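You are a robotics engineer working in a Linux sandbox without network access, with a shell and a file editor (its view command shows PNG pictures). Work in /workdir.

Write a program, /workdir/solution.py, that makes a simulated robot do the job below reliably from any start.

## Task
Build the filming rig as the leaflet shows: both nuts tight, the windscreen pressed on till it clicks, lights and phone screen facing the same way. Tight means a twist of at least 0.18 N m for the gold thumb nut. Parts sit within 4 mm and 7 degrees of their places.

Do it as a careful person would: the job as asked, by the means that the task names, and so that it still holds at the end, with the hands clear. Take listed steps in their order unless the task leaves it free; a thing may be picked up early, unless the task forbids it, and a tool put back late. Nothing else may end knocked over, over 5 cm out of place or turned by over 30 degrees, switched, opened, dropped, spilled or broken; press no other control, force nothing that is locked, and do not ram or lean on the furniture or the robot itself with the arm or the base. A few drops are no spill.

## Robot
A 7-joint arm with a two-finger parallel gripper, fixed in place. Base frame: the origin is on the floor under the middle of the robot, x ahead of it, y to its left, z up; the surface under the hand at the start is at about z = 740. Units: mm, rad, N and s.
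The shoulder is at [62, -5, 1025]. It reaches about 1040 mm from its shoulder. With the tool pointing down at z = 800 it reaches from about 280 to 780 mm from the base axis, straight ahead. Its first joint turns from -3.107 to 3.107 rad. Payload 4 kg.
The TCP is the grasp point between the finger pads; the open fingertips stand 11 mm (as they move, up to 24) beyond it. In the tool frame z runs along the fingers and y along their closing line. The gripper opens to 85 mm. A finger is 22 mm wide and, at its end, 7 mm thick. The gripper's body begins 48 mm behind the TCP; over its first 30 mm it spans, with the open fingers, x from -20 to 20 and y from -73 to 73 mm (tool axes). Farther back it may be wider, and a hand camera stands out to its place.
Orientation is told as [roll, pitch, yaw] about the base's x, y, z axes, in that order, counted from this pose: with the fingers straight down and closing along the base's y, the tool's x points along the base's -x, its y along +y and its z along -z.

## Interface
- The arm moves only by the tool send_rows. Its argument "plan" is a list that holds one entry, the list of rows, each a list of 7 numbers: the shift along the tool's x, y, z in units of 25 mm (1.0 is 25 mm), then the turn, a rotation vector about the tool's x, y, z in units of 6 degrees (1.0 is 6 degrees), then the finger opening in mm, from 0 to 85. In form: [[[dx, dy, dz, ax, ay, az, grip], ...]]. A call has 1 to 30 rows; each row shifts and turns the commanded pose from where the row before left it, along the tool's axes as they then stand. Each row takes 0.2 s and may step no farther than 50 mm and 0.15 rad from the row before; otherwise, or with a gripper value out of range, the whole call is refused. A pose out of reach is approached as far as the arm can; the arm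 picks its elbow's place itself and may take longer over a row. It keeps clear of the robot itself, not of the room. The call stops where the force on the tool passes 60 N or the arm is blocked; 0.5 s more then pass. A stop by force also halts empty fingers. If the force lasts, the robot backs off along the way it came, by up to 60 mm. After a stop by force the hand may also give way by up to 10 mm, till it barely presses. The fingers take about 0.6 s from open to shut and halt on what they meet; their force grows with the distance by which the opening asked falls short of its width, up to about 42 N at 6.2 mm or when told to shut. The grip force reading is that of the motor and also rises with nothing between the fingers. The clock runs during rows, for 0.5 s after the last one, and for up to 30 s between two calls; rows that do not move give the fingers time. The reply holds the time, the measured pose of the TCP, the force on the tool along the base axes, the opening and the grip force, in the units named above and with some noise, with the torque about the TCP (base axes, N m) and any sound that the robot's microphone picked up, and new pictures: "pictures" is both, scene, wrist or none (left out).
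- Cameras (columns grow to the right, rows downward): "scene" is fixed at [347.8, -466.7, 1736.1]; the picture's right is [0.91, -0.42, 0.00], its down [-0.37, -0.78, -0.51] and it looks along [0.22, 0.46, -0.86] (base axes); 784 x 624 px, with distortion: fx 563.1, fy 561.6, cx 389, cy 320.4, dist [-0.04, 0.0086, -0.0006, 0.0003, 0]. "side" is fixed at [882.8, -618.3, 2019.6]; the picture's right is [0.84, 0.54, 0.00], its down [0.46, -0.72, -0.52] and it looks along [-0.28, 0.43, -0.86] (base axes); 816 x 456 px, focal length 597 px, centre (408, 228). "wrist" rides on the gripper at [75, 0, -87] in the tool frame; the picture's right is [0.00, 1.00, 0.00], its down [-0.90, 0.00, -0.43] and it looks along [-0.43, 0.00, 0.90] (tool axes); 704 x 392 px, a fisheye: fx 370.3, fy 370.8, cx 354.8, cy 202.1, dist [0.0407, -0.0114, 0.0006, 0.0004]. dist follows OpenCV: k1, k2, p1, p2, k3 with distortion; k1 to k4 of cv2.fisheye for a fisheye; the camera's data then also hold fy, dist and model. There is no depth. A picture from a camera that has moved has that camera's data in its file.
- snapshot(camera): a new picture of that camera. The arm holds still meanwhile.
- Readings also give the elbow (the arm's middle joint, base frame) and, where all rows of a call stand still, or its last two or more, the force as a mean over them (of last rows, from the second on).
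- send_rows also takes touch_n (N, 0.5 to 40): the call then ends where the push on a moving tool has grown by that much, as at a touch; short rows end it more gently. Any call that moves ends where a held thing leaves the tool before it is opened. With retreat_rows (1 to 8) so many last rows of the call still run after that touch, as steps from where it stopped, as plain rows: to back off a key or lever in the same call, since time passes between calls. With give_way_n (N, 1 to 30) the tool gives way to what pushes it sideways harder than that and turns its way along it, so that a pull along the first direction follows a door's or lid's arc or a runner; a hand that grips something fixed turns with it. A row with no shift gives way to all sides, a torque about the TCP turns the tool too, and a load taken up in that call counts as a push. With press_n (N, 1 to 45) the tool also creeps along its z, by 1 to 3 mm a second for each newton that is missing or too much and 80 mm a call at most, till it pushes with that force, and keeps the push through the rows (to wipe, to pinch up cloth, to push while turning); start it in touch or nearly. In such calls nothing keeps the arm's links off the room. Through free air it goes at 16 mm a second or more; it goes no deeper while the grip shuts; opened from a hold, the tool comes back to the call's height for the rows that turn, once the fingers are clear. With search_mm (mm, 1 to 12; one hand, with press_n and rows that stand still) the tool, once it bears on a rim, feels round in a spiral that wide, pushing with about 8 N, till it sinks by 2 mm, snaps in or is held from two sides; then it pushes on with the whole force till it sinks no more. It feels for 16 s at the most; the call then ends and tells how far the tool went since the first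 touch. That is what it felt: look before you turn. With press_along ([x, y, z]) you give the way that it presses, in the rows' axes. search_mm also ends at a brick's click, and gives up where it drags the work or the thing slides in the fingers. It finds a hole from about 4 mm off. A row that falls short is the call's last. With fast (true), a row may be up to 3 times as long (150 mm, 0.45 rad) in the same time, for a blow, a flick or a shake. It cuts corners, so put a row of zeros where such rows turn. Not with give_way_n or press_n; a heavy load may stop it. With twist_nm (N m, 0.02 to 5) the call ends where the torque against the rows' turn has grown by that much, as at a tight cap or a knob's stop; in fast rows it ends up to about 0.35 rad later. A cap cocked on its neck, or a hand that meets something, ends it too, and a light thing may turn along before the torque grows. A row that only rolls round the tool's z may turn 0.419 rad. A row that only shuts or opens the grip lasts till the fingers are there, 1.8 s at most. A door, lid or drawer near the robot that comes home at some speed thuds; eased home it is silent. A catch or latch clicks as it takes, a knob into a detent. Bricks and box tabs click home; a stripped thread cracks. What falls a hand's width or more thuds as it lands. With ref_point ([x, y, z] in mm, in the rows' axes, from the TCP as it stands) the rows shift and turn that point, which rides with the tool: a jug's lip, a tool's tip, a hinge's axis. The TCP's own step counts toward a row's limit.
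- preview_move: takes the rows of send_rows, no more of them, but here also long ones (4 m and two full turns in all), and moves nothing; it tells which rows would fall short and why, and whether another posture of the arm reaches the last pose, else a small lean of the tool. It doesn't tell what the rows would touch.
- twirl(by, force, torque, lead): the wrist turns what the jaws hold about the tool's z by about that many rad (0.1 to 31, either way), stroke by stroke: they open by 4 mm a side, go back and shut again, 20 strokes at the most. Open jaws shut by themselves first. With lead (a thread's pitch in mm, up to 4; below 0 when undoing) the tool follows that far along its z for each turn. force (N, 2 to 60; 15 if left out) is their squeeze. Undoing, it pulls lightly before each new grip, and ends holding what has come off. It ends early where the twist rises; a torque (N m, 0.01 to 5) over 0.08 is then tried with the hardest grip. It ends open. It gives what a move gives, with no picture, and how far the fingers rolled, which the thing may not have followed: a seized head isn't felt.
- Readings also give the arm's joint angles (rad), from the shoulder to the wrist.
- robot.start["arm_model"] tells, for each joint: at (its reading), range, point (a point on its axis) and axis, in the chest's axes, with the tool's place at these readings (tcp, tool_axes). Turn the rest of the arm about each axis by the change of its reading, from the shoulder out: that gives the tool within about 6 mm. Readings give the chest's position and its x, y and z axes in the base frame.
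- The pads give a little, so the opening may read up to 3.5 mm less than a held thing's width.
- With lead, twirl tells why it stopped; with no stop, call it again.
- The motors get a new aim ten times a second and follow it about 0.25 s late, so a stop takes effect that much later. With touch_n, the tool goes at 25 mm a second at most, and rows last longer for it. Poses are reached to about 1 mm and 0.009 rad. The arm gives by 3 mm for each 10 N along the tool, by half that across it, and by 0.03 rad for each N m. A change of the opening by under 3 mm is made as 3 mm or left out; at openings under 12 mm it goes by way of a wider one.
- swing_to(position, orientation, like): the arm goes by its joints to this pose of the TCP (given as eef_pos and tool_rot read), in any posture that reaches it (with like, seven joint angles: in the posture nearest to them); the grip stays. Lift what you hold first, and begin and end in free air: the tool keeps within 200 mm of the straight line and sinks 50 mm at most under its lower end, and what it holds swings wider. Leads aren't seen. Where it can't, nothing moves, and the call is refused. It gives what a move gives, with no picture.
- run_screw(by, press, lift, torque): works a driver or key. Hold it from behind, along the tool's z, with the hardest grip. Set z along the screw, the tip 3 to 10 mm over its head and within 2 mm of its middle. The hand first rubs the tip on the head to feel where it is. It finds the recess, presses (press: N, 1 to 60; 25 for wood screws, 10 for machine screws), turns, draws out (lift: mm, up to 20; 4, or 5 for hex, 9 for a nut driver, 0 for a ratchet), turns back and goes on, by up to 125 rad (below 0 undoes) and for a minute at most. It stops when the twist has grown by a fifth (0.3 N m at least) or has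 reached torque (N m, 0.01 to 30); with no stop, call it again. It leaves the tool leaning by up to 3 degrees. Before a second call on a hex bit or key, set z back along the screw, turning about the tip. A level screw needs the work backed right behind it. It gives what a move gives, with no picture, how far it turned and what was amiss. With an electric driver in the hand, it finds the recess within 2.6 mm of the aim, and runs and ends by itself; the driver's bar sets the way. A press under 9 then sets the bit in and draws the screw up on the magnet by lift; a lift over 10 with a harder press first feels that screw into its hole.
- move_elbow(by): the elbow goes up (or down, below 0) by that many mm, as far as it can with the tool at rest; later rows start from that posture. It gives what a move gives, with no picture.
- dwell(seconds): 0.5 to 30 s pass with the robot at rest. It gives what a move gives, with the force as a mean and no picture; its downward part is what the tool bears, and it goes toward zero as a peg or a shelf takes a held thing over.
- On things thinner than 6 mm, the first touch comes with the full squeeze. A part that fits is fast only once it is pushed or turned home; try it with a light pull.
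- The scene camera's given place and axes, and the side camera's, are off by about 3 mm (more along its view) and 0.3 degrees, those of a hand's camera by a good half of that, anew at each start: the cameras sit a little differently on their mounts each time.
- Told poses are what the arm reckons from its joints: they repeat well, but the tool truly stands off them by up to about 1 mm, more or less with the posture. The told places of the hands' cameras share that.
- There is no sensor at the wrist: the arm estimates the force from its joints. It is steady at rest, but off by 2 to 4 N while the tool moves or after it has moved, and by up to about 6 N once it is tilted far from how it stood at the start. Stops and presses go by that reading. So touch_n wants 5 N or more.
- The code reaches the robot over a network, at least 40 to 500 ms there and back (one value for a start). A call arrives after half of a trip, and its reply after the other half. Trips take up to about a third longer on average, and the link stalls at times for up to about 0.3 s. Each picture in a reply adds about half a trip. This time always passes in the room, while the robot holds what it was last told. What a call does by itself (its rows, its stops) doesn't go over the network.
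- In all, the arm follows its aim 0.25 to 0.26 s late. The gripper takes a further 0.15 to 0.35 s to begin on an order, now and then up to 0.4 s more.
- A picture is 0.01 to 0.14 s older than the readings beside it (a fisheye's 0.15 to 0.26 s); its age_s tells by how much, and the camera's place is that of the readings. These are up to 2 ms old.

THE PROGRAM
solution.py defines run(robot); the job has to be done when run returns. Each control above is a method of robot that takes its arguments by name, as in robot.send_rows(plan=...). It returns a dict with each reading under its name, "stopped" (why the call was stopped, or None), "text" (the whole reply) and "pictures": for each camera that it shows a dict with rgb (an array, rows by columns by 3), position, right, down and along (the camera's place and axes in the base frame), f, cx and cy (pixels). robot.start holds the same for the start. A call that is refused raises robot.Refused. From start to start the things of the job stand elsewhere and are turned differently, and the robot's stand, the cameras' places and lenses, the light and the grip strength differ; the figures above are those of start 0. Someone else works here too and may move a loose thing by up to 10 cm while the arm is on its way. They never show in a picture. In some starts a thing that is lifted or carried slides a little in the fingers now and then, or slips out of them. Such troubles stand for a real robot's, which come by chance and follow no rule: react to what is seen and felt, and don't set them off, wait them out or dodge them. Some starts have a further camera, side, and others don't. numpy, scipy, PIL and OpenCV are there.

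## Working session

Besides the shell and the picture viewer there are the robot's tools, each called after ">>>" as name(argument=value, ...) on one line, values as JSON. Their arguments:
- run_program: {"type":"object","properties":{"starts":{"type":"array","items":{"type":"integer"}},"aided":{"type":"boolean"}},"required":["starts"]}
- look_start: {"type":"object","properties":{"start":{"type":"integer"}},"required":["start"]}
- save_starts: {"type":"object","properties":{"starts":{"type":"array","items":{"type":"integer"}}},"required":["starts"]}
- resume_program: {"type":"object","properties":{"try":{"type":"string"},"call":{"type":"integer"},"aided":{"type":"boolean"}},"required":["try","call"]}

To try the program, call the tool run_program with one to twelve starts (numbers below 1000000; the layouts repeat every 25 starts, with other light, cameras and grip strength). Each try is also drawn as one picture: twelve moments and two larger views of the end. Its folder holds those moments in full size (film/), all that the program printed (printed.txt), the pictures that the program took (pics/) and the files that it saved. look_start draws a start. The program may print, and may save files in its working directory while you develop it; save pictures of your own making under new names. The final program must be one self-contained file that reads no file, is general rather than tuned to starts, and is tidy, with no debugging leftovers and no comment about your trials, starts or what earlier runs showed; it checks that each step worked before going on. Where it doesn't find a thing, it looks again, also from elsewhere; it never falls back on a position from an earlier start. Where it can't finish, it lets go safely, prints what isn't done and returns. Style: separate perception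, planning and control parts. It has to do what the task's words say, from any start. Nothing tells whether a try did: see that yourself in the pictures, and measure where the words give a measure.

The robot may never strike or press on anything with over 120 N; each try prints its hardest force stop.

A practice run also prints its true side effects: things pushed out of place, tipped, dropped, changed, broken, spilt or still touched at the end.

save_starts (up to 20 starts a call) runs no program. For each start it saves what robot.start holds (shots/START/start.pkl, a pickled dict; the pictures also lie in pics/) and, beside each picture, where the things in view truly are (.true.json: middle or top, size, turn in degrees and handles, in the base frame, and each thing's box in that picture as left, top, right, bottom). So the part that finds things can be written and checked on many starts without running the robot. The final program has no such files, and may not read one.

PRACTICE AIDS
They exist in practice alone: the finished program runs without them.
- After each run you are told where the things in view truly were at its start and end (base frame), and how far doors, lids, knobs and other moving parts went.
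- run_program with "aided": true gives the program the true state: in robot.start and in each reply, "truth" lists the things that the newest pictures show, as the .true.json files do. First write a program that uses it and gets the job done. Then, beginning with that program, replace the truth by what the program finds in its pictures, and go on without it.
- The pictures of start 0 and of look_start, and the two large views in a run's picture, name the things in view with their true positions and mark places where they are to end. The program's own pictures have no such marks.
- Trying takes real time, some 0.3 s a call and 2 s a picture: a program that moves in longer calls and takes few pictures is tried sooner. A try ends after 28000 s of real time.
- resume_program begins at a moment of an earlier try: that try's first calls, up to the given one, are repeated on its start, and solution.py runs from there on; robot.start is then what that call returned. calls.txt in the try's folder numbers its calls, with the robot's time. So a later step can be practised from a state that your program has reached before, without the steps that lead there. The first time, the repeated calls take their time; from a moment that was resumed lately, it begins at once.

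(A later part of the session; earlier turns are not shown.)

```bash
cd /workdir; cat src/70_arm.py
```

```text
# =====================================================================================
# Control: moving the arm and the fingers
# =====================================================================================

ROW_SECONDS, ROW_SHIFT, ROW_TURN, MOST_ROWS = 0.2, 25.0, 6 * DEG, 30
SKID = 4.5


def paced(path, speed):
    """A pose for each row along a path, starting and ending gently."""
    legs = [max(norm(b[:3, 3] - a[:3, 3]), 340 * angle_between(a, b), 1e-6) for a, b in zip(path, path[1:])]
    count = math.ceil(1.5 * sum(legs) / (speed * ROW_SECONDS))
    time = np.arange(1, count + 1) / count
    stations = np.interp(time ** 2 * (3 - 2 * time) * sum(legs), np.cumsum([0, *legs]), np.arange(len(path)))
    return [blend(path[i], path[i + 1], s - i) for s, i in zip(stations, np.minimum(stations.astype(int), len(legs) - 1))]


class Arm:
    """Sends moves to the robot; keeps its latest readings and the pose that it aims at."""

    def __init__(self, robot):
        self.robot = robot
        self.bias = np.zeros(3)
        self.asked = WIDEST
        self.sounds = []
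        self.note(robot.start)

    def note(self, reply, aim=None):
        """Takes over a reply's readings; tool poses are kept in line with the hand camera's told place."""
        self.reply = reply
        self.joints = np.array(reply['joint angles'], float)
        self.opening = float(reply['grip_width'])
        self.force = np.array(reply.get('mean force', reply['ft_force']), float)
        self.sounds += [line for line in reply['text'].splitlines() if line.startswith('heard')]
        picture = (reply.get('pictures') or {}).get('wrist')
        if picture:
            self.tool = camera_frame(picture) @ inv(CAMERA_MOUNT)
            self.bias += (self.tool[:3, 3] - reply['eef_pos'] - self.bias) * (0.1 if self.bias.any() else 1)
        else:
            rot = Rotation.from_euler('xyz', reply['tool_rot']).as_matrix() @ FINGERS_DOWN
            self.tool = pose(self.bias + reply['eef_pos'], rot)
        arrived = not reply['stopped'] and 'out of reach' not in reply['text']
        self.aim = aim if arrived and aim is not None else self.tool
        return arrived

    def heard(self, *sounds):
        return any(sound in line for line in self.sounds for sound in sounds)

    def stopped_by(self, cause):
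        return cause in (self.reply['stopped'] or '')

    def follow(self, poses, **options):
        """Sends one row for each pose; tells whether the rows ran to their end."""
        for i in range(0, len(poses), MOST_ROWS):
            some = poses[i:i + MOST_ROWS]
            steps = [inv(a) @ b for a, b in zip([self.aim, *some], some)]
            rows = np.array([[*(s[:3, 3] / ROW_SHIFT), *(rotvec_of(s[:3, :3]) / ROW_TURN), self.asked] for s in steps])
            if not self.note(self.robot.send_rows(plan=[rows.round(6).tolist()], **options), some[-1]):
                return False
        return True

    def move(self, *goals, speed=230, settle=0, **options):
        """Goes in straight lines through the goals, easing in and out of each."""
        poses = [p for leg in zip((self.aim, *goals), goals) for p in paced(leg, speed)]
        return self.follow(poses + poses[-1:] * settle, **options)

    def glide(self, path, speed=230):
        """Goes along a path without halting at its poses."""
        return self.follow(paced([self.aim, *path], speed))

    def move_by(self, shift, **options):
        return self.move(shifted(self.aim, shift), **options)

    def rest(self, rows, **options):
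        return self.follow([self.aim] * rows, **options)

    def swing(self, start, end, is_clear=None):
        """Goes from one posture to another: by the joints where that is clear and allowed, else by rows the same way."""
        hops = math.ceil(np.abs((end - start) / (1.1, 1, 1, 1, 1.4, 0.9, 2.2)).max() + 1e-6)
        stops = np.linspace(start, end, hops + 1)
        for before, stop in zip(stops, stops[1:]):
            tool, arrived = tool_of(stop), None
            if not is_clear or is_clear(self.joints, stop):
                angles = Rotation.from_matrix(tool[:3, :3] @ FINGERS_DOWN).as_euler('xyz')
                with contextlib.suppress(self.robot.Refused):
                    arrived = self.note(self.robot.swing_to(position=(tool[:3, 3] - self.bias).tolist(),
                                                            orientation=angles.tolist(), like=stop.tolist()), tool)
            if not (self.glide(swing_path(before, stop)[1:]) if arrived is None else arrived):
                return False
        return True

    def lower(self, depth, touch=8):
        """Goes straight down until the tool meets something, by this depth at the most."""
        count = math.ceil(depth / 2.5)
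        return not self.follow([shifted(self.aim, -depth * (i + 1) / count * Z) for i in range(count)], touch_n=touch)

    def push(self, force, idle, floor):
        """Pushes down with this force over the idle reading, unless the tool sinks below the floor or skids aside;
        then eases off. Gives the force that was felt."""
        felt, spot = 0.0, self.tool[:2, 3]
        for _ in range(14):
            if felt > force - 2 or self.tool[2, 3] < floor or norm(self.tool[:2, 3] - spot) > SKID:
                break
            self.move_by(-min(0.45 * (force - felt), 8) * Z, speed=30, settle=2)
            felt = self.force[2] - idle[2]
        self.move_by(max(self.tool[2, 3] - self.aim[2, 3] - 0.5, 0) * Z, speed=40)
        return felt

    def twirl(self, **options):
        """Turns what is between the fingers; gives the angle by which they rolled."""
        self.note(self.robot.twirl(**options))
        self.asked = min(self.opening, WIDEST)
        return abs(self.reply.get('fingers rolled', 0))

    def grip(self, opening, rows=2):
        self.asked = float(np.clip(opening, 0, WIDEST))
        self.rest(rows)
        return self.opening

    def snapshot(self, camera):
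        return self.robot.snapshot(camera=camera)['pictures'][camera]

    def picture(self):
        """A picture of the hand camera, taken once the arm has come to rest in free air."""
        self.rest(2, pictures='wrist')
        if norm(self.tool[:3, 3] - self.aim[:3, 3]) > 1.5 or angle_between(self.tool, self.aim) > 0.015:
            self.aim = self.tool
        return self.reply['pictures']['wrist']
```

```bash
cd /workdir; cat src/75_worker.py
```

```text
# =====================================================================================
# Control: looking, carrying, taking and setting down
# =====================================================================================

FOAM_SQUEEZE, THIN = 14.0, 13.0


class Setback(Exception):
    """A step did not work; it may be tried again."""


@dataclass
class Load:
    thing: Thing           # keeps the pose at which it was taken
    taken: Grasp
    outline: Outline
    in_hand: np.ndarray    # the part's pose in the tool frame
    sure: np.ndarray       # that pose when it was last known for sure
    has_slid: bool = False
    askew: bool = False    # it sits in no way that the cameras can make out
    false_alarms: int = 0  # slides that the hand camera saw and the scene camera did not

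    @property
    def in_doubt(self):
        return self.in_hand is not self.sure

    @property
    def grasp(self):
        return replace(self.taken, hand=inv(self.in_hand))

    @property
    def solids(self):
        return self.thing.kind.shape.solids.moved(self.in_hand)


class Worker:
    """The arm with its camera, what it knows of the table, and what it holds."""

    def __init__(self, robot):
        self.arm, self.world = Arm(robot), World()
        self.scene = scene = View(robot.start['pictures']['scene'], self.arm.tool, self.arm.opening)
        self.bearing = bearing_of(scene.on_level(scene.middle[None], TABLE_Z)[0] - SHOULDER)
        self.mount_error, self.scene_error = np.eye(4), np.eye(4)
        self.load = None
        self.lost = []     # things that are not where they were last known to be

    # ----- moving about -----

    def body(self):
        if self.load:
            return laden_body(self.arm.opening, self.load.thing.kind, self.load.in_hand)
        return hand_body(round(min(self.arm.opening, WIDEST)))

    def untwist(self):
        """The arm may tip its wrist over by itself; then it rises until it has room to swing back. Tells whether it had."""
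        arm, space, twisted = self.arm, Space(self.world), self.arm.joints[5] < 0
        for _ in range(6 if twisted else 0):
            here = raised(arm.aim, 0)
            if here is not None and space.along_swing(self.body(), arm.joints, posture(here)) > 10:
                arm.swing(arm.joints, posture(here))
                break
            arm.move_by(50 * Z)
        return twisted

    def try_travel(self, goal):
        """Takes the hand and its load through free space to the goal; gives False if there is no way.
        Where the arm falls short, the rest of the way is planned anew."""
        arm, space, body = self.arm, Space(self.world), self.body()
        for _ in range(3):
            route = plan_route(space, body, arm.aim, goal)
            if route is None:
                return False
            up, postures, down = route
            arrived = arm.move(*up)
            if postures and self.untwist():
                continue
            arrived = (arrived and (not postures or arm.swing(*postures, functools.partial(space.may_swing, body)))
                       and arm.move(*down))
            stopped = arm.reply['stopped']
            self.check_hold()
            if arrived:
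                return True
            if stopped:
                break
        raise Setback('the arm was stopped on its way')

    def travel(self, goal):
        if not self.try_travel(goal):
            raise Setback('there is no free way')

    def set_fingers(self, opening):
        """Opens or shuts the empty hand, after rising as far as that takes room."""
        space, body, low = Space(self.world), hand_body(round(opening)), self.arm.aim
        if space.clearance(body, low) < 3:
            stands = (raised(low, low[2, 3] + up) for up in range(30, 300, 30))
            self.travel(next((stand for stand in stands if stand is not None and space.clearance(body, stand) > 3), low))
        self.arm.grip(opening)

    # ----- looking -----

    def look(self):
        picture = self.arm.picture()
        self.check_hold()
        view = View(picture, self.arm.tool, self.arm.opening, self.load and self.load.solids)
        view.correct(self.mount_error)
        return view

    def look_from(self, stands):
        """Views from those of the stands, well above the table, that the hand can get to."""
        views = []
        for stand in stands:
            if self.try_travel(stand):
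                if not self.load and self.arm.asked < WIDEST:
                    self.set_fingers(WIDEST)
                views.append(self.look())
        return views or [self.look()]

    def look_over(self, place):
        return self.look_from(stands_over(Space(self.world), self.body() + hand_body(WIDEST), place))

    def look_at_rig(self):
        views = self.look_over(apply(self.world.the(BASE).frame, POST_TOP * Z))
        follow_rig(self.world, views)
        return views

    def first_survey(self):
        """Looks over the whole table, learns how the cameras sit, and finds the things."""
        views = [self.look()]
        for again in (False, True):
            openings = itertools.chain((60, 30), itertools.repeat(WIDEST))
            for stand, opening in zip(survey_stands(self.bearing, again), openings):
                if self.arm.swing(self.arm.joints, posture(stand)):
                    if opening != self.arm.asked:
                        self.arm.grip(opening)
                    views.append(self.look())
            self.world, self.mount_error = survey(views, self.bearing)
            if not self.world.missing():
                break
        if self.world.things:
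            self.world.find_missing(views, convincing=PRESENT)
            self.scene_error = calibrate_fixed(self.scene, self.world.things)

    def review(self):
        """Looks over the whole table again, for what has been moved and for what is missing."""
        world, views = self.world, []
        for again in (False, True):
            views += self.look_from(survey_stands(self.bearing, again))
            follow_rig(world, views)
            for thing in note_changes(world, views, world.the(BASE), doubt=CERTAIN)[1]:
                world.strike_off(thing)
            world.find_missing(views, convincing=PRESENT if again else CONVINCING)
            if not world.missing():
                return

    def find_lost(self):
        """Looks for each lost thing round the place where it was lost."""
        world = self.world
        while self.lost:
            thing = self.lost.pop()
            views = self.look_over(np.append(thing.middle[:2], TABLE_Z))
            fit = world.search_berths(thing.kind, views)
            if rating(fit) < CERTAIN:
                fit = max(fit, world.search_near(thing.kind, thing.middle, 200, views), key=rating)
            if rating(fit) > CONVINCING:
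                world.add(thing.kind, fit.frame)
            for other in note_changes(world, views, world.the(BASE))[1]:
                world.strike_off(other)

    def lose(self, thing):
        self.world.strike_off(thing)
        self.lost.append(thing)
        raise Setback(f'the {thing.kind.name} is not where it should be')

    # ----- taking and holding -----

    def approach(self, thing, ready):
        """Comes up to a thing, looking at it from the side and from the ready pose.
        Tells whether it, and all round it, still stood as expected."""
        world, views = self.world, []
        for stand in vantages(Space(world), self.body(), ready, thing, world.solids(thing))[:1] + [ready]:
            self.travel(stand)
            views.append(self.look())
            if len(views) > 1 and any(thing in some for some in note_changes(world, views[-1:])):
                return False
            fit = find_again(world, thing, views)
            if rating(fit) < PRESENT:
                self.lose(thing)
            moved = displacement(thing, fit.frame) > 6
            world.move(thing, fit.frame)
            if moved or (len(views) == 1 and note_changes(world, views, thing)[0]):
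                return False
        return True

    def get_level_with(self, thing, width):
        """Beside a thin thing, the fingertips feel for the table; they will just clear it once shut to this width."""
        arm = self.arm
        if apply(thing.frame, thing.kind.skin)[:, 2].max() < TABLE_Z + THIN:
            growth = (tip_reach(width) - tip_reach(arm.asked)) * -arm.aim[2, 2]
            arm.move_by((max(growth - 0.5, 0.8) if arm.lower(9 + growth, touch=7) else growth) * Z, speed=20)

    def close_on(self, thing, tool, width):
        """Moves the open fingers in and shuts them on a thing of this width."""
        arm, ready, opening = self.arm, self.arm.aim, self.arm.asked
        if not arm.move(backed(tool, STAND_OFF - 8), tool, speed=60, touch_n=14):
            arm.move(ready, speed=100)
            raise Setback(f'the fingers met something at the {thing.kind.name}')
        self.get_level_with(thing, width)
        if thing.kind is WINDSCREEN:
            arm.grip(width - FOAM_SQUEEZE, rows=5)
        elif not max(width - 3.6, 0.8) < arm.grip(0) < width + 3:
            arm.grip(opening)
            arm.move(ready, speed=100)
            raise Setback(f'the fingers missed the {thing.kind.name}')

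    def take(self, thing, grasp):
        """Takes a thing up; gives False if things have been moved, so that the transfer must be planned anew."""
        self.set_fingers(grasp.opening)
        try:
            if not self.approach(thing, backed(grasp.tool_at(thing.kind, thing.frame), STAND_OFF)):
                return False
            tool = grasp.tool_at(thing.kind, thing.frame)
            self.close_on(thing, tool, grasp.width)
        except Setback:
            thing.failed += (grasp.hand,)
            raise
        self.world.strike_off(thing)
        in_hand = inv(self.arm.tool) @ tool @ inv(grasp.hand)
        in_hand[1, 3] = inv(grasp.hand)[1, 3]
        load = self.load = Load(thing, grasp, Outline(thing.kind), in_hand, in_hand)
        load.in_hand = load.outline.learn(in_hand, self.look())
        if not (thing.kind is RING_LIGHT and can_roll(RING_LIGHT, in_hand)):
            load.sure = load.in_hand
        self.arm.move_by(LIFT * Z, speed=50)
        self.check_hold()
        return True

    def note_slip(self):
        self.lost.append(Thing(self.load.thing.kind, self.arm.tool @ self.load.in_hand))
        self.load = None
        raise Setback(f'the {self.lost[-1].kind.name} slipped out of the fingers')

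    def check_hold(self):
        """The fingers' opening tells whether a part is still held; for foam, which gives way, it only confirms a slip."""
        arm, load = self.arm, self.load
        if load:
            least = 0 if load.thing.kind is WINDSCREEN else 0.9 * load.taken.width - 1.5
            if arm.stopped_by('left the tool'):
                arm.rest(4)
                least = max(least, arm.asked + 0.7)
            if arm.opening < least:
                self.note_slip()

    def look_at_load(self):
        """Gives a new view and the held part's pose in the tool frame; a slide in the fingers is taken note of."""
        view, load = self.look(), self.load
        if load.thing.kind is WINDSCREEN and not load.outline.is_there(load.in_hand, view):
            self.note_slip()
        in_hand, slid = load.outline.locate(load.in_hand, view)
        if slid and load.false_alarms < 2:
            load.in_hand, load.has_slid = in_hand, True
            view.set_load(load.solids)
        return view, load.in_hand if slid else in_hand

    def show_load(self):
        """Holds the part up to the scene camera, which sees it from the side, and takes note of how it sits."""
        arm, load, kind = self.arm, self.load, self.load.thing.kind
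        stands = showing_stands(self.world, self.scene, self.body(), arm.aim)
        for count, stand in enumerate(itertools.islice(stands, 0 if kind is NUT else 2)):
            self.travel(stand)
            view, outline = self.look(), Outline(kind)
            side_view = View(arm.snapshot('scene'), arm.tool, arm.opening)
            side_view.correct(self.scene_error)
            in_hand = outline.measure(load.sure, view, side_view)
            if in_hand is not None:
                slid = displacement(Thing(kind, load.sure), in_hand) > 3
                load.false_alarms += load.in_doubt and not slid
                load.in_hand, load.outline, load.has_slid = in_hand, outline, load.has_slid or slid
                break
            if count and load.in_doubt and kind.stands:
                load.askew = True
                raise Setback(f'the {kind.name} sits askew in the fingers')
        load.sure = load.in_hand

    # ----- setting down and pushing -----

    def let_go(self, frame, seat=None):
        """Opens the fingers, leaving the part at this frame, and draws back."""
        thing = Thing(self.load.thing.kind, frame, seat)
        self.arm.grip(self.load.taken.release)
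        self.load = None
        self.world.things.append(thing)
        self.arm.move(backed(self.arm.tool, STAND_OFF), speed=100)
        return thing

    def lay_down(self, target=None):
        """Sets the held part on the table, at the target if that can still be reached."""
        arm, load, world = self.arm, self.load, self.world
        for _ in range(0 if load.askew else 5):
            if not target or not best_target(Space(world), load.thing.kind, load.grasp, [target]):
                target = plan_parking(world, load.thing, load.grasp)
            if not target:
                break
            self.travel(shifted(target.frame @ inv(load.in_hand), target.drop * Z))
            view, in_hand = self.look_at_load()
            home = target.frame @ inv(in_hand)
            if load.in_doubt:
                self.show_load()
            elif not note_changes(world, [view])[0] and angle_between(home, arm.aim) < 0.1:
                arm.move(shifted(home, target.drop * Z), speed=60)
                arm.lower(target.drop + 0.5)
                self.check_hold()
                thing = self.let_go(target.frame)
                if rating(refit(world, thing, [self.look()])) < PRESENT:
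                    self.lose(thing)
                return
        self.set_down_by_touch()

    def set_down_by_touch(self):
        """Lowers the held part, however it sits in the fingers, onto a free place and lets go; it must be found anew."""
        arm, load = self.arm, self.load
        for place in free_places(self.world, load.thing):
            tool = pose(place, turn((bearing_of(place - SHOULDER) + math.pi) * Z) @ FINGERS_DOWN)
            if self.try_travel(shifted(tool, (self.body().points[:, 2].max() + 30) * Z)):
                break
        arm.lower(arm.aim[2, 3] - TABLE_Z)
        self.lose(self.let_go(arm.tool @ load.in_hand))

    def shove(self, thing, shove):
        """Moves a thing over the table with the shut fingertips, and finds it again."""
        arm, ready, expected = self.arm, shove.path[0], thing.middle
        self.set_fingers(0)
        if not self.approach(thing, ready):
            return
        if arm.move(shifted(shove.start, (thing.middle - expected) * (1, 1, 0)), speed=60, touch_n=12):
            if not shove.on_top:
                self.get_level_with(thing, 0)
                arm.move_by(shove.shift, speed=40, touch_n=18)
            elif arm.lower(12, touch=7):
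                arm.move_by(shove.shift, speed=30, press_n=10, press_along=(-arm.tool[2, :3]).tolist())
                arm.aim = arm.tool
                arm.move_by(3 * Z, speed=20)
        arm.move(backed(arm.aim, SHOVE_STAND_OFF), speed=100)
        self.world.strike_off(thing)
        self.lost.append(thing)
        self.find_lost()

    def drag_base(self, drag):
        """Draws the base a little aside by one of its posts, and finds it again."""
        arm, base = self.arm, self.world.the(BASE)
        path = [inv(base.frame) @ tool for tool in drag_path(self.world, drag)]
        self.set_fingers(40)
        if self.approach(base, backed(base.frame @ path[0], STAND_OFF)):
            path = [base.frame @ hand for hand in path]
            self.close_on(base, path[0], 20)
            arm.glide([shifted(tool, 2.5 * Z) for tool in path] + path[-1:], speed=30)
            arm.grip(40)
            arm.move_by(STAND_OFF * Z)
            self.world.move(base, drag.base_at(base.frame))
            self.look_at_rig()
```

```bash
cd /workdir; cat src/20_parts.py src/45_world.py
```

```text
# =====================================================================================
# What is known beforehand: the hand, the parts and the leaflet's plan
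# =====================================================================================

TABLE_Z = 740.0
SHOULDER = np.array([60.0, 0.0, 1025.0])
CAMERA_MOUNT = pose((75, 0, -87), turn(-0.4446 * Y) @ turn(math.pi / 2 * Z))
WIDEST = 85.0
PIXEL_MIDDLE = 0.5


def tip_reach(opening):
    """How far the fingertips stand beyond the TCP."""
    return math.sqrt(54.02 ** 2 - (opening / 2 - 6.82) ** 2) - 29.46


def finger_shape(opening):
    shape, tip, inner = Shape(3), tip_reach(opening), opening / 2
    for side in (1, -1):
        shape.box(22, (side * inner, side * (inner + 1.4)), (tip - 37.3, tip), weight=0.3)
        shape.box(22, (side * (inner + 1.4), side * (inner + 7)), (tip - 37.3, tip))
        shape.box(16, (side * (inner + 7.1), side * (inner + 14)), (tip - 45, tip - 7), weight=0)
        shape.box(40, (side * (inner + 2), side * (inner + 19)), (tip - 58, tip - 38), weight=0)
        shape.box(28, (side * (inner + 17), side * (inner + 33)), (tip - 58, tip - 41), axis='x', corner=6, weight=0)
        for width, near, far in ((28, (inner + 25.5, tip - 50), (59, -65 - 0.26 * opening)),
                                 (40, (inner + 8, tip - 45), (13, -75))):
            near, far = (np.array([0, side * y, z]) for y, z in (near, far))
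            shape.prism((near + far) / 2, (width, 15, norm(far - near) + 8), weight=0,
                        rot=turn(swing_between(Z, unit(near - far))))
    return shape.box(40, 136, (-95, -58), weight=0)


def finger_back_shape(opening, side):
    """A finger as it looks from outside, along the closing line: a grey pad screwed to a dark bracket."""
    shape, tip, back = Shape(2, 'dark'), tip_reach(opening), opening / 2 + 7
    shape.box(22, (side * (back - 2), side * back), (tip - 37.3, tip), axis='y', corner=4, colour='grey')
    shape.box(14, (side * back, side * (back + 3)), (tip - 45, tip - 5.7))
    shape.box(25, (side * back, side * (back + 15)), (tip - 50, tip - 38), weight=0.4)
    for screw in (14, 30):
        shape.mouth((0, side * (back + 5), tip - screw), 6, 3, side * Y)
    return shape


def wrist_shape():
    """The hand behind the fingers, with its camera."""
    shape = Shape(20).box(42, 88, (-95, -48), weight=0).rod(80, (-170, -95), weight=0).rod(100, (-350, -170), weight=0)
    shape.box((66, 100), 34, (-116, -81), weight=0).box((30, 70), 34, (-122, -92), weight=0)
    return shape.box((30, 82), 92, (-162, -132), weight=0).box((-58, -30), 36, (-122, -78), weight=0)


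@dataclass
class Hold:
    """A way to take a part: the fingers close along `axis` (None: any way across z) on the spot."""
    axis: np.ndarray
    width: float
    spot: tuple
    depths: tuple          # how far the fingertips may go beyond the spot, best first
    cost: float = 0.0
    cornered: bool = False  # if the part lies flat, slanting fingers must pinch the spot with their lower corners


@dataclass(eq=False)
class Kind:
    """A sort of thing. Its frame has z up and the front toward -y when it sits in the rig."""
    name: str
    shape: Shape
    turns: int = 1                                   # it looks the same so many times in a turn about z; 0: round
    downs: tuple = (-Z,)                             # its directions that may point down when it lies on the table
    holds: tuple = ()
    faces: dict = field(default_factory=dict)        # colours of the front (-1) and back (1), if they differ
    perches: tuple = ()                              # further such directions, too shaky to be chosen on purpose

    def __post_init__(self):
        corners = self.shape.skin(25)[0]
        self.middle, self.size = (corners.max(0) + corners.min(0)) / 2, np.ptp(corners, axis=0)
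        self.radius = norm(corners - self.middle).max()
        self.skin, self.normals, prisms = self.shape.skin(max(4.0, self.radius / 14))
        self.paint = np.array([self.shape.colours[i] for i in prisms], dtype='U12')
        for side, colour in self.faces.items():
            self.paint[self.normals[:, 1] * side > 0.95] = colour

    @property
    def stands(self):
        """Whether the first of its ways to rest on the table is about upright."""
        return bool(unit(self.downs[0])[2] < -0.8)

    @property
    def large(self):
        return bool(self.size[0] > 150)

    def alike(self, frame):
        """All poses that cannot be told from this one."""
        count = self.turns or 12
        return [frame @ pose(rot=turn(2 * math.pi * i / count * Z)) for i in range(count)]

    def nearest_alike(self, frame, other):
        return min(self.alike(frame), key=lambda alike: angle_between(alike, other))

    def resting(self, down, place=(0, 0), yaw=0.0):
        """Its pose when it lies on the table with its middle over the place."""
        rot = turn(yaw * Z) @ turn(swing_between(unit(down), -Z))
        x, y, _ = rot @ self.middle
        return pose((place[0] - x, place[1] - y, TABLE_Z - (self.skin @ rot[2]).min()), rot)


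@dataclass(eq=False)
class Thing:
    kind: Kind
    frame: np.ndarray
    seat: object = None    # set once it is part of the rig
    failed: tuple = ()     # tool poses, in its frame, of grasps that did not work
    checked: bool = False  # whether its fit in the rig has been tried

    @property
    def middle(self):
        return apply(self.frame, self.kind.middle)

    @property
    def solids(self):
        return self.kind.shape.solids.moved(self.frame)


def pegged(colour, neck_top):
    shape = Shape(3, colour).box(12, 12, (-15, 1), bevel=1).box(20, 20, (0, 3.7), bevel=0.5)
    return shape.rod(12, (3.7, neck_top))


def base_shape():
    shape = Shape(5, 'grey').box(200, 110, (2, PLATE_TOP), corner=20, bevel=1).box(160, 70, (0, 2), weight=0)
    for side in (1, -1):
        shape.rod(20, (PLATE_TOP, POST_TOP), x=side * POST_X, bevel=0.5, colour='copper', weight=2)
        shape.rod(8, (POST_TOP, STUD_TOP - 3), x=side * POST_X).rod(6, (STUD_TOP - 3, STUD_TOP), x=side * POST_X)
        shape.box((side * 45.6, side * 48.6), 53.4, (PLATE_TOP, BAY_TOP))
        for flank in (1, -1):
            shape.box((side * 16, side * 48.6), (flank * 23.7, flank * 26.7), (PLATE_TOP, BAY_TOP))
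    return shape


def bar_shape():
    shape = Shape(6, 'pink').box(390, 30, (0, BAR_TOP), corner=8.4, bevel=0.5)
    for x in (0, 118, -118, 178, -178):
        shape.mouth((x, 0, BAR_TOP), 12.1)
    for x in (POST_X, -POST_X):
        shape.mouth((x, 0, BAR_TOP), 8.4, 4.2)
    return shape


def cradle_shape():
    shape = pegged('blue', 18).box(77, 18, (18, 22), bevel=0.3)
    for side in (1, -1):
        shape.box((side * 34.5, side * 38.5), 18, (18, 52), bevel=0.3)
        for flank in (1, -1):
            shape.box((side * 22.5, side * 38.5), (flank * 4.9, flank * 9), (18, 48), weight=0.5)
            shape.box((side * 22.5, side * 38.5), (flank * 7.4, flank * 9), (48, 52), weight=0.7)
    return shape


def fill_light_shape():
    shape = pegged('grey', 16).box(62, (-4.3, 8.8), (16, 66), bevel=1).box(62, (-11.6, -4.3), (16, 20), bevel=0.3)
    for side in (1, -1):
        shape.box((side * 22.5, side * 31), (-11.6, -8.8), (16, 60))
        shape.box((side * 27.5, side * 31), (-11.6, -4.3), (16, 60), weight=0.5)
    return shape.mouth((0, -4.4, 42), 51, 0, -Y, depth=39)


def mount_shape():
    shape = pegged('red', 11.6).rod(32, (11.6, 46), bevel=0.3).mouth((0, 0, 46), 26.5, 13.25)
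    shape.box(10, (-32.5, -14), (12, 19.5), bevel=0.3).box(15, (-47.5, -32.5), (12, 27.7), bevel=0.3)
    return shape.mouth((0, -40, 27.7), 6.4)


def microphone_shape():
    shape = Shape(3).rod(21.6, (0, 74), bevel=(1.5, 0)).rod(21.8, (74, 78), colour='gold')
    shape.rod(21.6, (78, 102), bevel=(0, 3.5)).rod(16, (101, 102.4), weight=0, colour='grey')
    return shape.mouth((0, 0, 102.4), 16, 8, weight=0.5)


def pop_shield_shape():
    shape = Shape(3, 'dark').box(6, 6, (-14, 1), bevel=0.5).box(12, 12, (0, 2.5), bevel=0.3).rod(5.3, (2.5, 50))
    shape.prism((0, 0, 76), (54, 6, 54), 'y', 27, 1)
    for side in (1, -1):
        shape.mouth((0, 3 * side, 76), 45.8, 22.9, side * Y, weight=0.4)
    return shape


def peg_block_shape():
    shape = Shape(6, 'wood').box(310, 60, (0, 22), corner=5, bevel=0.5)
    for x in (-50, 8, 70):
        shape.mouth((x, 0, 22), 12.4)
    return shape


def leaflet_shape():
    lean = turn(-35 * DEG * X)
    shape = Shape(12).box(420, (-96, -95), (0, 1)).box(416, (-90, 96), (0, 1), weight=0)
    for side in (1, -1):
        shape.prism((side * 209.5, -37.5, 82), (1, 1, 200), rot=lean)
    shape.prism((0, 0, 133.5), (416, 1, 320), rot=lean, weight=0)
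    shape.prism((0, 12, 125), (416, 30, 280), rot=lean, weight=0)
    return shape.prism((0, -75.5, 27.6), (414, 3, 58), rot=lean, colour='paper', weight=0)


PLATE_TOP, BAY_TOP, POST_X, POST_TOP, STUD_TOP, BAR_TOP = 14.0, 22.0, 70.0, 66.0, 91.0, 16.0

TABLE = Kind('table', Shape(25, 'grey').box(1200, 800, (0, 0.2)), 2)
LEAFLET = Kind('leaflet', leaflet_shape())
PEG_BLOCK = Kind('peg block', peg_block_shape())
SLOTTED_BLOCK = Kind('slotted block', Shape(5, 'wood').box(162, 52, (0, 24), bevel=0.5), 2)
BASE = Kind('base', base_shape(), 2)
BATTERY = Kind('battery', Shape(4, 'white').box(90, 46, (0, 24), corner=4.5, bevel=4), 2, (-Z, Y),
               (Hold(Y, 46, (0, 0, 13), (7, 3, 0)), Hold(Z, 24, (0, 0, 12), (10, 4), 3)))
BAR = Kind('bar', bar_shape(), 2, (-Z,), (Hold(Y, 30, (0, 0, 8), (6, 4, 2, 0)),))
NUT = Kind('thumb nut', Shape(2.5, 'gold').rod(28, (0, 15), bevel=1.5), 0, (-Z, Z, X),
           (Hold(None, 28, (0, 0, 8), (5.5, 3.5)), Hold(None, 28, (0, 0, 12), (3.5,), 2), Hold(None, 28, (0, 0, 3), (3.5,), 2)))
RING_LIGHT = Kind('ring light', pegged('dark', 17).hoop(81 * Z, 130, 86, 18.4, 4.3, 'grey'), 1, (Y, -Y),
                  (Hold(Y, 18.4, (0, 0, 135), (14,)), Hold(X, 22, (54, 0, 81), (8, 3, -1), 3),
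                   Hold(X, 22, (-54, 0, 81), (8, 3, -1), 3)),
                  {-1: 'white', 1: 'dark'}, perches=((0.78, 0, -0.63), (-0.78, 0, -0.63)))
CRADLE = Kind('phone cradle', cradle_shape(), 2, (-Z, Y + 0.02 * Z, Z, X, X - Z),
              (Hold(X, 77, (0, 0, 37), (12, 6, 2, -1)), Hold(Y, 18, (30, 0, 38), (10, 4), 2),
               Hold(Y, 18, (-30, 0, 38), (10, 4), 2)))
FILL_LIGHT = Kind('fill light', fill_light_shape(), 1, (-Z, -Y, Y + 0.02 * Z, X, -X, Z),
                  (Hold(X, 62, (0, 0, 54), (5, 2, -1)), Hold(X, 62, (0, 0, 42), (8, 2, -1)),
                   Hold(Y, 13.1, (0, 2.25, 50), (10, 4), 1), Hold(Y, 20.4, (26, -1.4, 48), (12,), 1.5),
                   Hold(Y, 20.4, (-26, -1.4, 48), (12,), 1.5)), {-1: 'any'})
MOUNT = Kind('microphone mount', mount_shape(), 1, ((0, -0.53, -0.85), (1, -0.2, 0), (-1, -0.2, 0), Z, -Z),
             (Hold(X, 32, (0, 0, 32), (12, 7, 2)), Hold(Y, 32, (0, 0, 38), (8, 4, 0), 2)))
FILTER = Kind('light filter', Shape(3, 'yellow').box(54, 3, (0, 45), axis='y', corner=1)
              .box(23.5, 3, (38, 68), axis='y', corner=5), 2, (Y,),
              (Hold(Y, 3, (0, 0, 59), (8, 5, 2)), Hold(X, 23.5, (0, 0, 58), (6, 0, -2), 4, cornered=True)))
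MICROPHONE = Kind('microphone', microphone_shape(), 0, (-Z, X),
                  (Hold(None, 21.6, (0, 0, 85), (12, 6, 1)), Hold(None, 21.6, (0, 0, 62), (6, 1), 2)), perches=(Z,))
PHONE = Kind('phone', Shape(4, 'purple').box(68, 9, (0, 136), axis='y', corner=9, bevel=2)
             .mouth((0, -4.5, 68), 62.4, 6, -Y, depth=127), 1, (Y, -Y),
             (Hold(X, 68, (0, 0, 116), (14,)), Hold(Y, 9, (0, 0, 118), (14,), 0.5),
              Hold(X, 68, (0, 0, 80), (2, -1), 3), Hold(X, 68, (0, 0, 72), (2, 0), 3.5, cornered=True)),
             {-1: 'not purple'}, perches=(X, -X))
POP_SHIELD = Kind('pop shield', pop_shield_shape(), 2, (Y + 0.03 * Z,),
                  (Hold(Y, 6, (0, 0, 88), (12, 6)), Hold(X, 54, (0, 0, 76), (8, 2, 0, -2), 3, cornered=True)))
WINDSCREEN = Kind('windscreen', Shape(3, 'orange').rod(40, (0, 40), bevel=(0.5, 9.5)).mouth((0, 0, 0), 22, 11, -Z),
                  0, (-Z, Z, X), (Hold(None, 40, (0, 0, 24), (12, 8, 3)),))

# Parts with the same outline either way up: the axis that they turn over about, and the small marks that tell which way.
MARKS = {NUT: (X, Shape(1.5).rod(1, (0, 1), weight=0).mouth((0, 0, 0), 9, 4.5, -Z)),
         PHONE: (Y, Shape(1.5).rod(1, (68, 69), weight=0).mouth((0, -4.5, 20), 14, 7, -Y).mouth((0, 4.5, 121), 12, 6, Y))}

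# Where the blocks keep parts: the part, the block, and the place in the block's frame.
STORES = [(kind, PEG_BLOCK, (x, 0, 22)) for kind in (RING_LIGHT, POP_SHIELD) for x in (135, -135)]
STORES += [(kind, SLOTTED_BLOCK, (side * x, 0, 6))
           for kind, x in ((PHONE, 61), (FILTER, -9), (MICROPHONE, -55)) for side in (1, -1)]


@dataclass(eq=False)
class Seat:
    """Where the leaflet puts a part, in its host's frame. Within one panel of the leaflet the order is free."""
    panel: int      # 0 for a berth, in which a part only waits to be taken anew
    kind: Kind
    host: Kind
    place: tuple
    entry: float    # how deep the part enters
    inside: float   # it is surely in its seat once it stands less than this above its place
    push: float     # N that it may be pushed home with, without tipping the rig


MIC_FOOT, WINDSCREEN_FOOT = 16.0, 78.0
SEATS = [
    Seat(2, BATTERY, BASE, (0, 0, PLATE_TOP), 8, 6.2, 35),
    Seat(3, BAR, BASE, (0, 0, POST_TOP), 25, 15, 20),
    Seat(4, NUT, BAR, (POST_X, 0, BAR_TOP), 9, 10, 0),
    Seat(4, NUT, BAR, (-POST_X, 0, BAR_TOP), 9, 10, 0),
    Seat(5, MOUNT, BAR, (118, 0, BAR_TOP), 15, 9, 13),
    Seat(5, FILL_LIGHT, BAR, (178, 0, BAR_TOP), 15, 9, 20),
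    Seat(5, CRADLE, BAR, (0, 0, BAR_TOP), 15, 9, 30),
    Seat(5, RING_LIGHT, BAR, (-178, 0, BAR_TOP), 15, 6, 20),
    Seat(6, MICROPHONE, MOUNT, (0, 0, MIC_FOOT), 30, 18, 30),
    Seat(6, PHONE, CRADLE, (0, 0, 22), 30, 18, 25),
    Seat(6, FILTER, FILL_LIGHT, (0, -6.4, 20), 46, 36.5, 22),
    Seat(7, POP_SHIELD, MOUNT, (0, -40, 27.7), 14, 4.5, 20),
    Seat(7, WINDSCREEN, MICROPHONE, (0, 0, WINDSCREEN_FOOT), 24, 14, 42),
]

# =====================================================================================
# Perception: the picture of the whole table
# =====================================================================================

WANTED = (BAR, PEG_BLOCK, SLOTTED_BLOCK, BASE, RING_LIGHT, POP_SHIELD, PHONE, FILTER, MICROPHONE,
          CRADLE, MOUNT, WINDSCREEN, NUT, NUT, LEAFLET, BATTERY, FILL_LIGHT)
ABSENT, PRESENT, CONVINCING, CERTAIN = 0.15, 0.25, 0.34, 0.45    # ratings of a fit


def is_stored(thing):
    """Whether a part stands in one of the blocks."""
    return (not thing.seat and any(kind is thing.kind for kind, _, _ in STORES)
            and tilt_of(thing.frame) < 0.3 and thing.frame[2, 3] > TABLE_Z + 3)


def displacement(thing, frame):
    """How far, at the most, a thing's surface is from where it would be at this frame."""
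    points = thing.kind.skin * (1 if thing.kind.turns else Z)
    return norm(apply(frame, points) - apply(thing.frame, points)).max()


@dataclass
class World:
    """The table and the things that have been found on it."""
    table: np.ndarray = None
    things: list = field(default_factory=list)
    origins: dict = field(default_factory=dict)    # where each sort of thing was first found
    caution: float = 1.0                           # the share of its usual distance that the hand keeps from things

    def copy(self):
        return replace(self, things=[replace(thing) for thing in self.things])

    def with_moved(self, thing, frame):
        """A copy in which the thing stands at this frame, and the thing's counterpart in it."""
        world = self.copy()
        twin = world.things[self.things.index(thing)]
        world.move(twin, frame)
        return world, twin

    def loose(self, kind):
        return [thing for thing in self.all(kind) if not thing.seat]

    def open_seats(self):
        return [seat for seat in SEATS if not any(thing.seat is seat for thing in self.things)]

    def all(self, kind):
        return [thing for thing in self.things if thing.kind is kind]

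    def the(self, kind):
        return self.all(kind)[0]

    def missing(self):
        return [kind for i, kind in enumerate(WANTED) if WANTED[:i + 1].count(kind) > len(self.all(kind))]

    def lacks_parts(self):
        return any(kind.holds or kind is BASE for kind in self.missing())

    def solids(self, *left_out):
        return Solids.union([thing.solids for thing in self.things if thing not in left_out])

    def riders(self, thing):
        """What goes along when this thing is moved."""
        direct = [t for t in self.things if (t.seat.host is thing.kind if t.seat else
                                             is_stored(t) and any(s[:2] == (t.kind, thing.kind) for s in STORES))]
        return direct + [t for rider in direct for t in self.riders(rider)]

    def move(self, thing, frame):
        change = frame @ inv(thing.frame)
        for t in (thing, *self.riders(thing)):
            t.frame = pose(apply(change, t.frame[:3, 3]), turn(rotvec_of(change[:3, :3] @ t.frame[:3, :3])))

    def ready_seats(self, kind):
        """The open seats for a part whose host is in the rig, each with its pose."""
        hosts = [thing for thing in self.things if thing.seat or thing.kind is BASE]
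        return [(seat, host.frame @ pose(seat.place)) for seat in self.open_seats() if seat.kind is kind
                for host in hosts if host.kind is seat.host]

    def add(self, kind, frame):
        """Takes in a thing that has been found; a push-fit part that sits in its seat counts as part of the rig."""
        thing = Thing(kind, frame)
        self.origins.setdefault(kind, frame[:3, 3])
        for seat, home in self.ready_seats(kind):
            if seat.push and displacement(thing, kind.nearest_alike(home, frame)) < 5:
                thing = Thing(kind, home, seat)
        self.things.append(thing)

    def strike_off(self, thing):
        gone = (thing, *self.riders(thing))
        self.things = [t for t in self.things if t not in gone]

    def inset(self, places):
        """How far these places lie within the table's edges."""
        local = (places[..., :2] - self.table[:2, 3]) @ self.table[:2, :2]
        return (TABLE.size[:2] / 2 - np.abs(local)).min(-1)

    def find_table(self, views, bearing):
        guess = SHOULDER + 600 * heading(bearing)
        plane = Field(views, guess - 1150, guess + 1150, 8, Solids())
        fit = search(TABLE, plane, Solids(), lambda places: norm(places - guess[:2]) < 400)
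        if rating(fit) > 0.25:
            away = (fit.frame[:3, 3] - SHOULDER) @ fit.frame[:3, 1] > 0
            self.table = fit.frame if away else fit.frame @ HALF_TURN

    def search_berths(self, kind, views):
        """The best fit of a part among the places where the blocks or the rig hold it."""
        berths = [block.frame @ pose(place) for stored, block_kind, place in STORES if stored is kind
                  for block in self.all(block_kind)] + [home for _, home in self.ready_seats(kind)]
        frames = [berth @ pose(rot=turn(i * math.pi / 2 * Z)) for berth in berths for i in range(4 // (kind.turns or 4))]
        others = self.solids()
        return max((examine(kind, frame, views, others, STORED) for frame in frames), key=rating, default=Fit(np.eye(4)))

    def search_near(self, kind, place, radius, views, *left_out):
        """The best fit of a thing round a place. The table's edges easily pass for a thing's, so fits there count less."""
        others, reach = self.solids(*left_out), radius + kind.radius + 15
        plane = Field(views, place - reach, place + reach, 4 if kind.large else 2, others)

        def allowed(places):
            return (norm(places - place[:2]) < radius) & (self.inset(places) > 0)

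        def best(propped):
            fit = search(kind, plane, others, allowed, propped)
            return replace(fit, score=fit.score * (0.7 if self.inset(apply(fit.frame, kind.skin)).min() < 8 else 1))

        lying = best(False)
        propped = lying if rating(lying) > 0.55 or kind.large else best(True)
        return propped if rating(propped) > 1.15 * rating(lying) else lying

    def search_table(self, kind, plane):
        """The best fit of a thing anywhere on the table; doubtful places are searched more closely."""
        best, tried = Fit(np.eye(4)), [SHOULDER[:2]]

        def allowed(places):
            untried = (norm(places[:, None] - tried) > 70).all(1)
            return untried & (self.inset(places) > (0.7 * kind.size[1] if kind.large else 35 * kind.stands))

        while rating(best) < CONVINCING and len(tried) < 5:
            fit = search(kind, plane, self.solids(), allowed)
            if rating(fit) > CERTAIN or not fit.amount:
                return max(best, fit, key=rating)
            place = apply(fit.frame, kind.middle)
            best = max(best, fit, self.search_near(kind, place, 70, plane.views), key=rating)
            tried.append(place[:2])
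        return best

    def find_missing(self, views, kinds=WANTED, convincing=CONVINCING):
        """Searches the blocks and the whole table for what has not been found yet."""
        corners, fields = apply(self.table, TABLE.skin), {}
        for kind in [kind for kind in self.missing() if kind in kinds]:
            fit = self.search_berths(kind, views)
            if rating(fit) < (0.85 * convincing if is_stored(Thing(kind, fit.frame)) else CERTAIN):
                cell, border = (4, 200) if kind.large else (2.5, 50)
                if cell not in fields:
                    fields[cell] = Field(views, corners.min(0) - border, corners.max(0) + border, cell, self.solids())
                fit = max(fit, self.search_table(kind, fields[cell]), key=rating)
                if rating(fit) < convincing:
                    continue
            self.add(kind, fit.frame)


def survey(views, bearing):
    """Finds the table, which lies toward the bearing, and the things on it; also gives how the hand camera sits."""
    world, mount_error = World(), calibrate(views)
    world.find_table(views, bearing)
    if world.table is not None:
        world.find_missing(views, (BAR, PEG_BLOCK, SLOTTED_BLOCK))
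        mount_error = calibrate(views, world.things)
        world.find_missing(views)
    return world, mount_error
```

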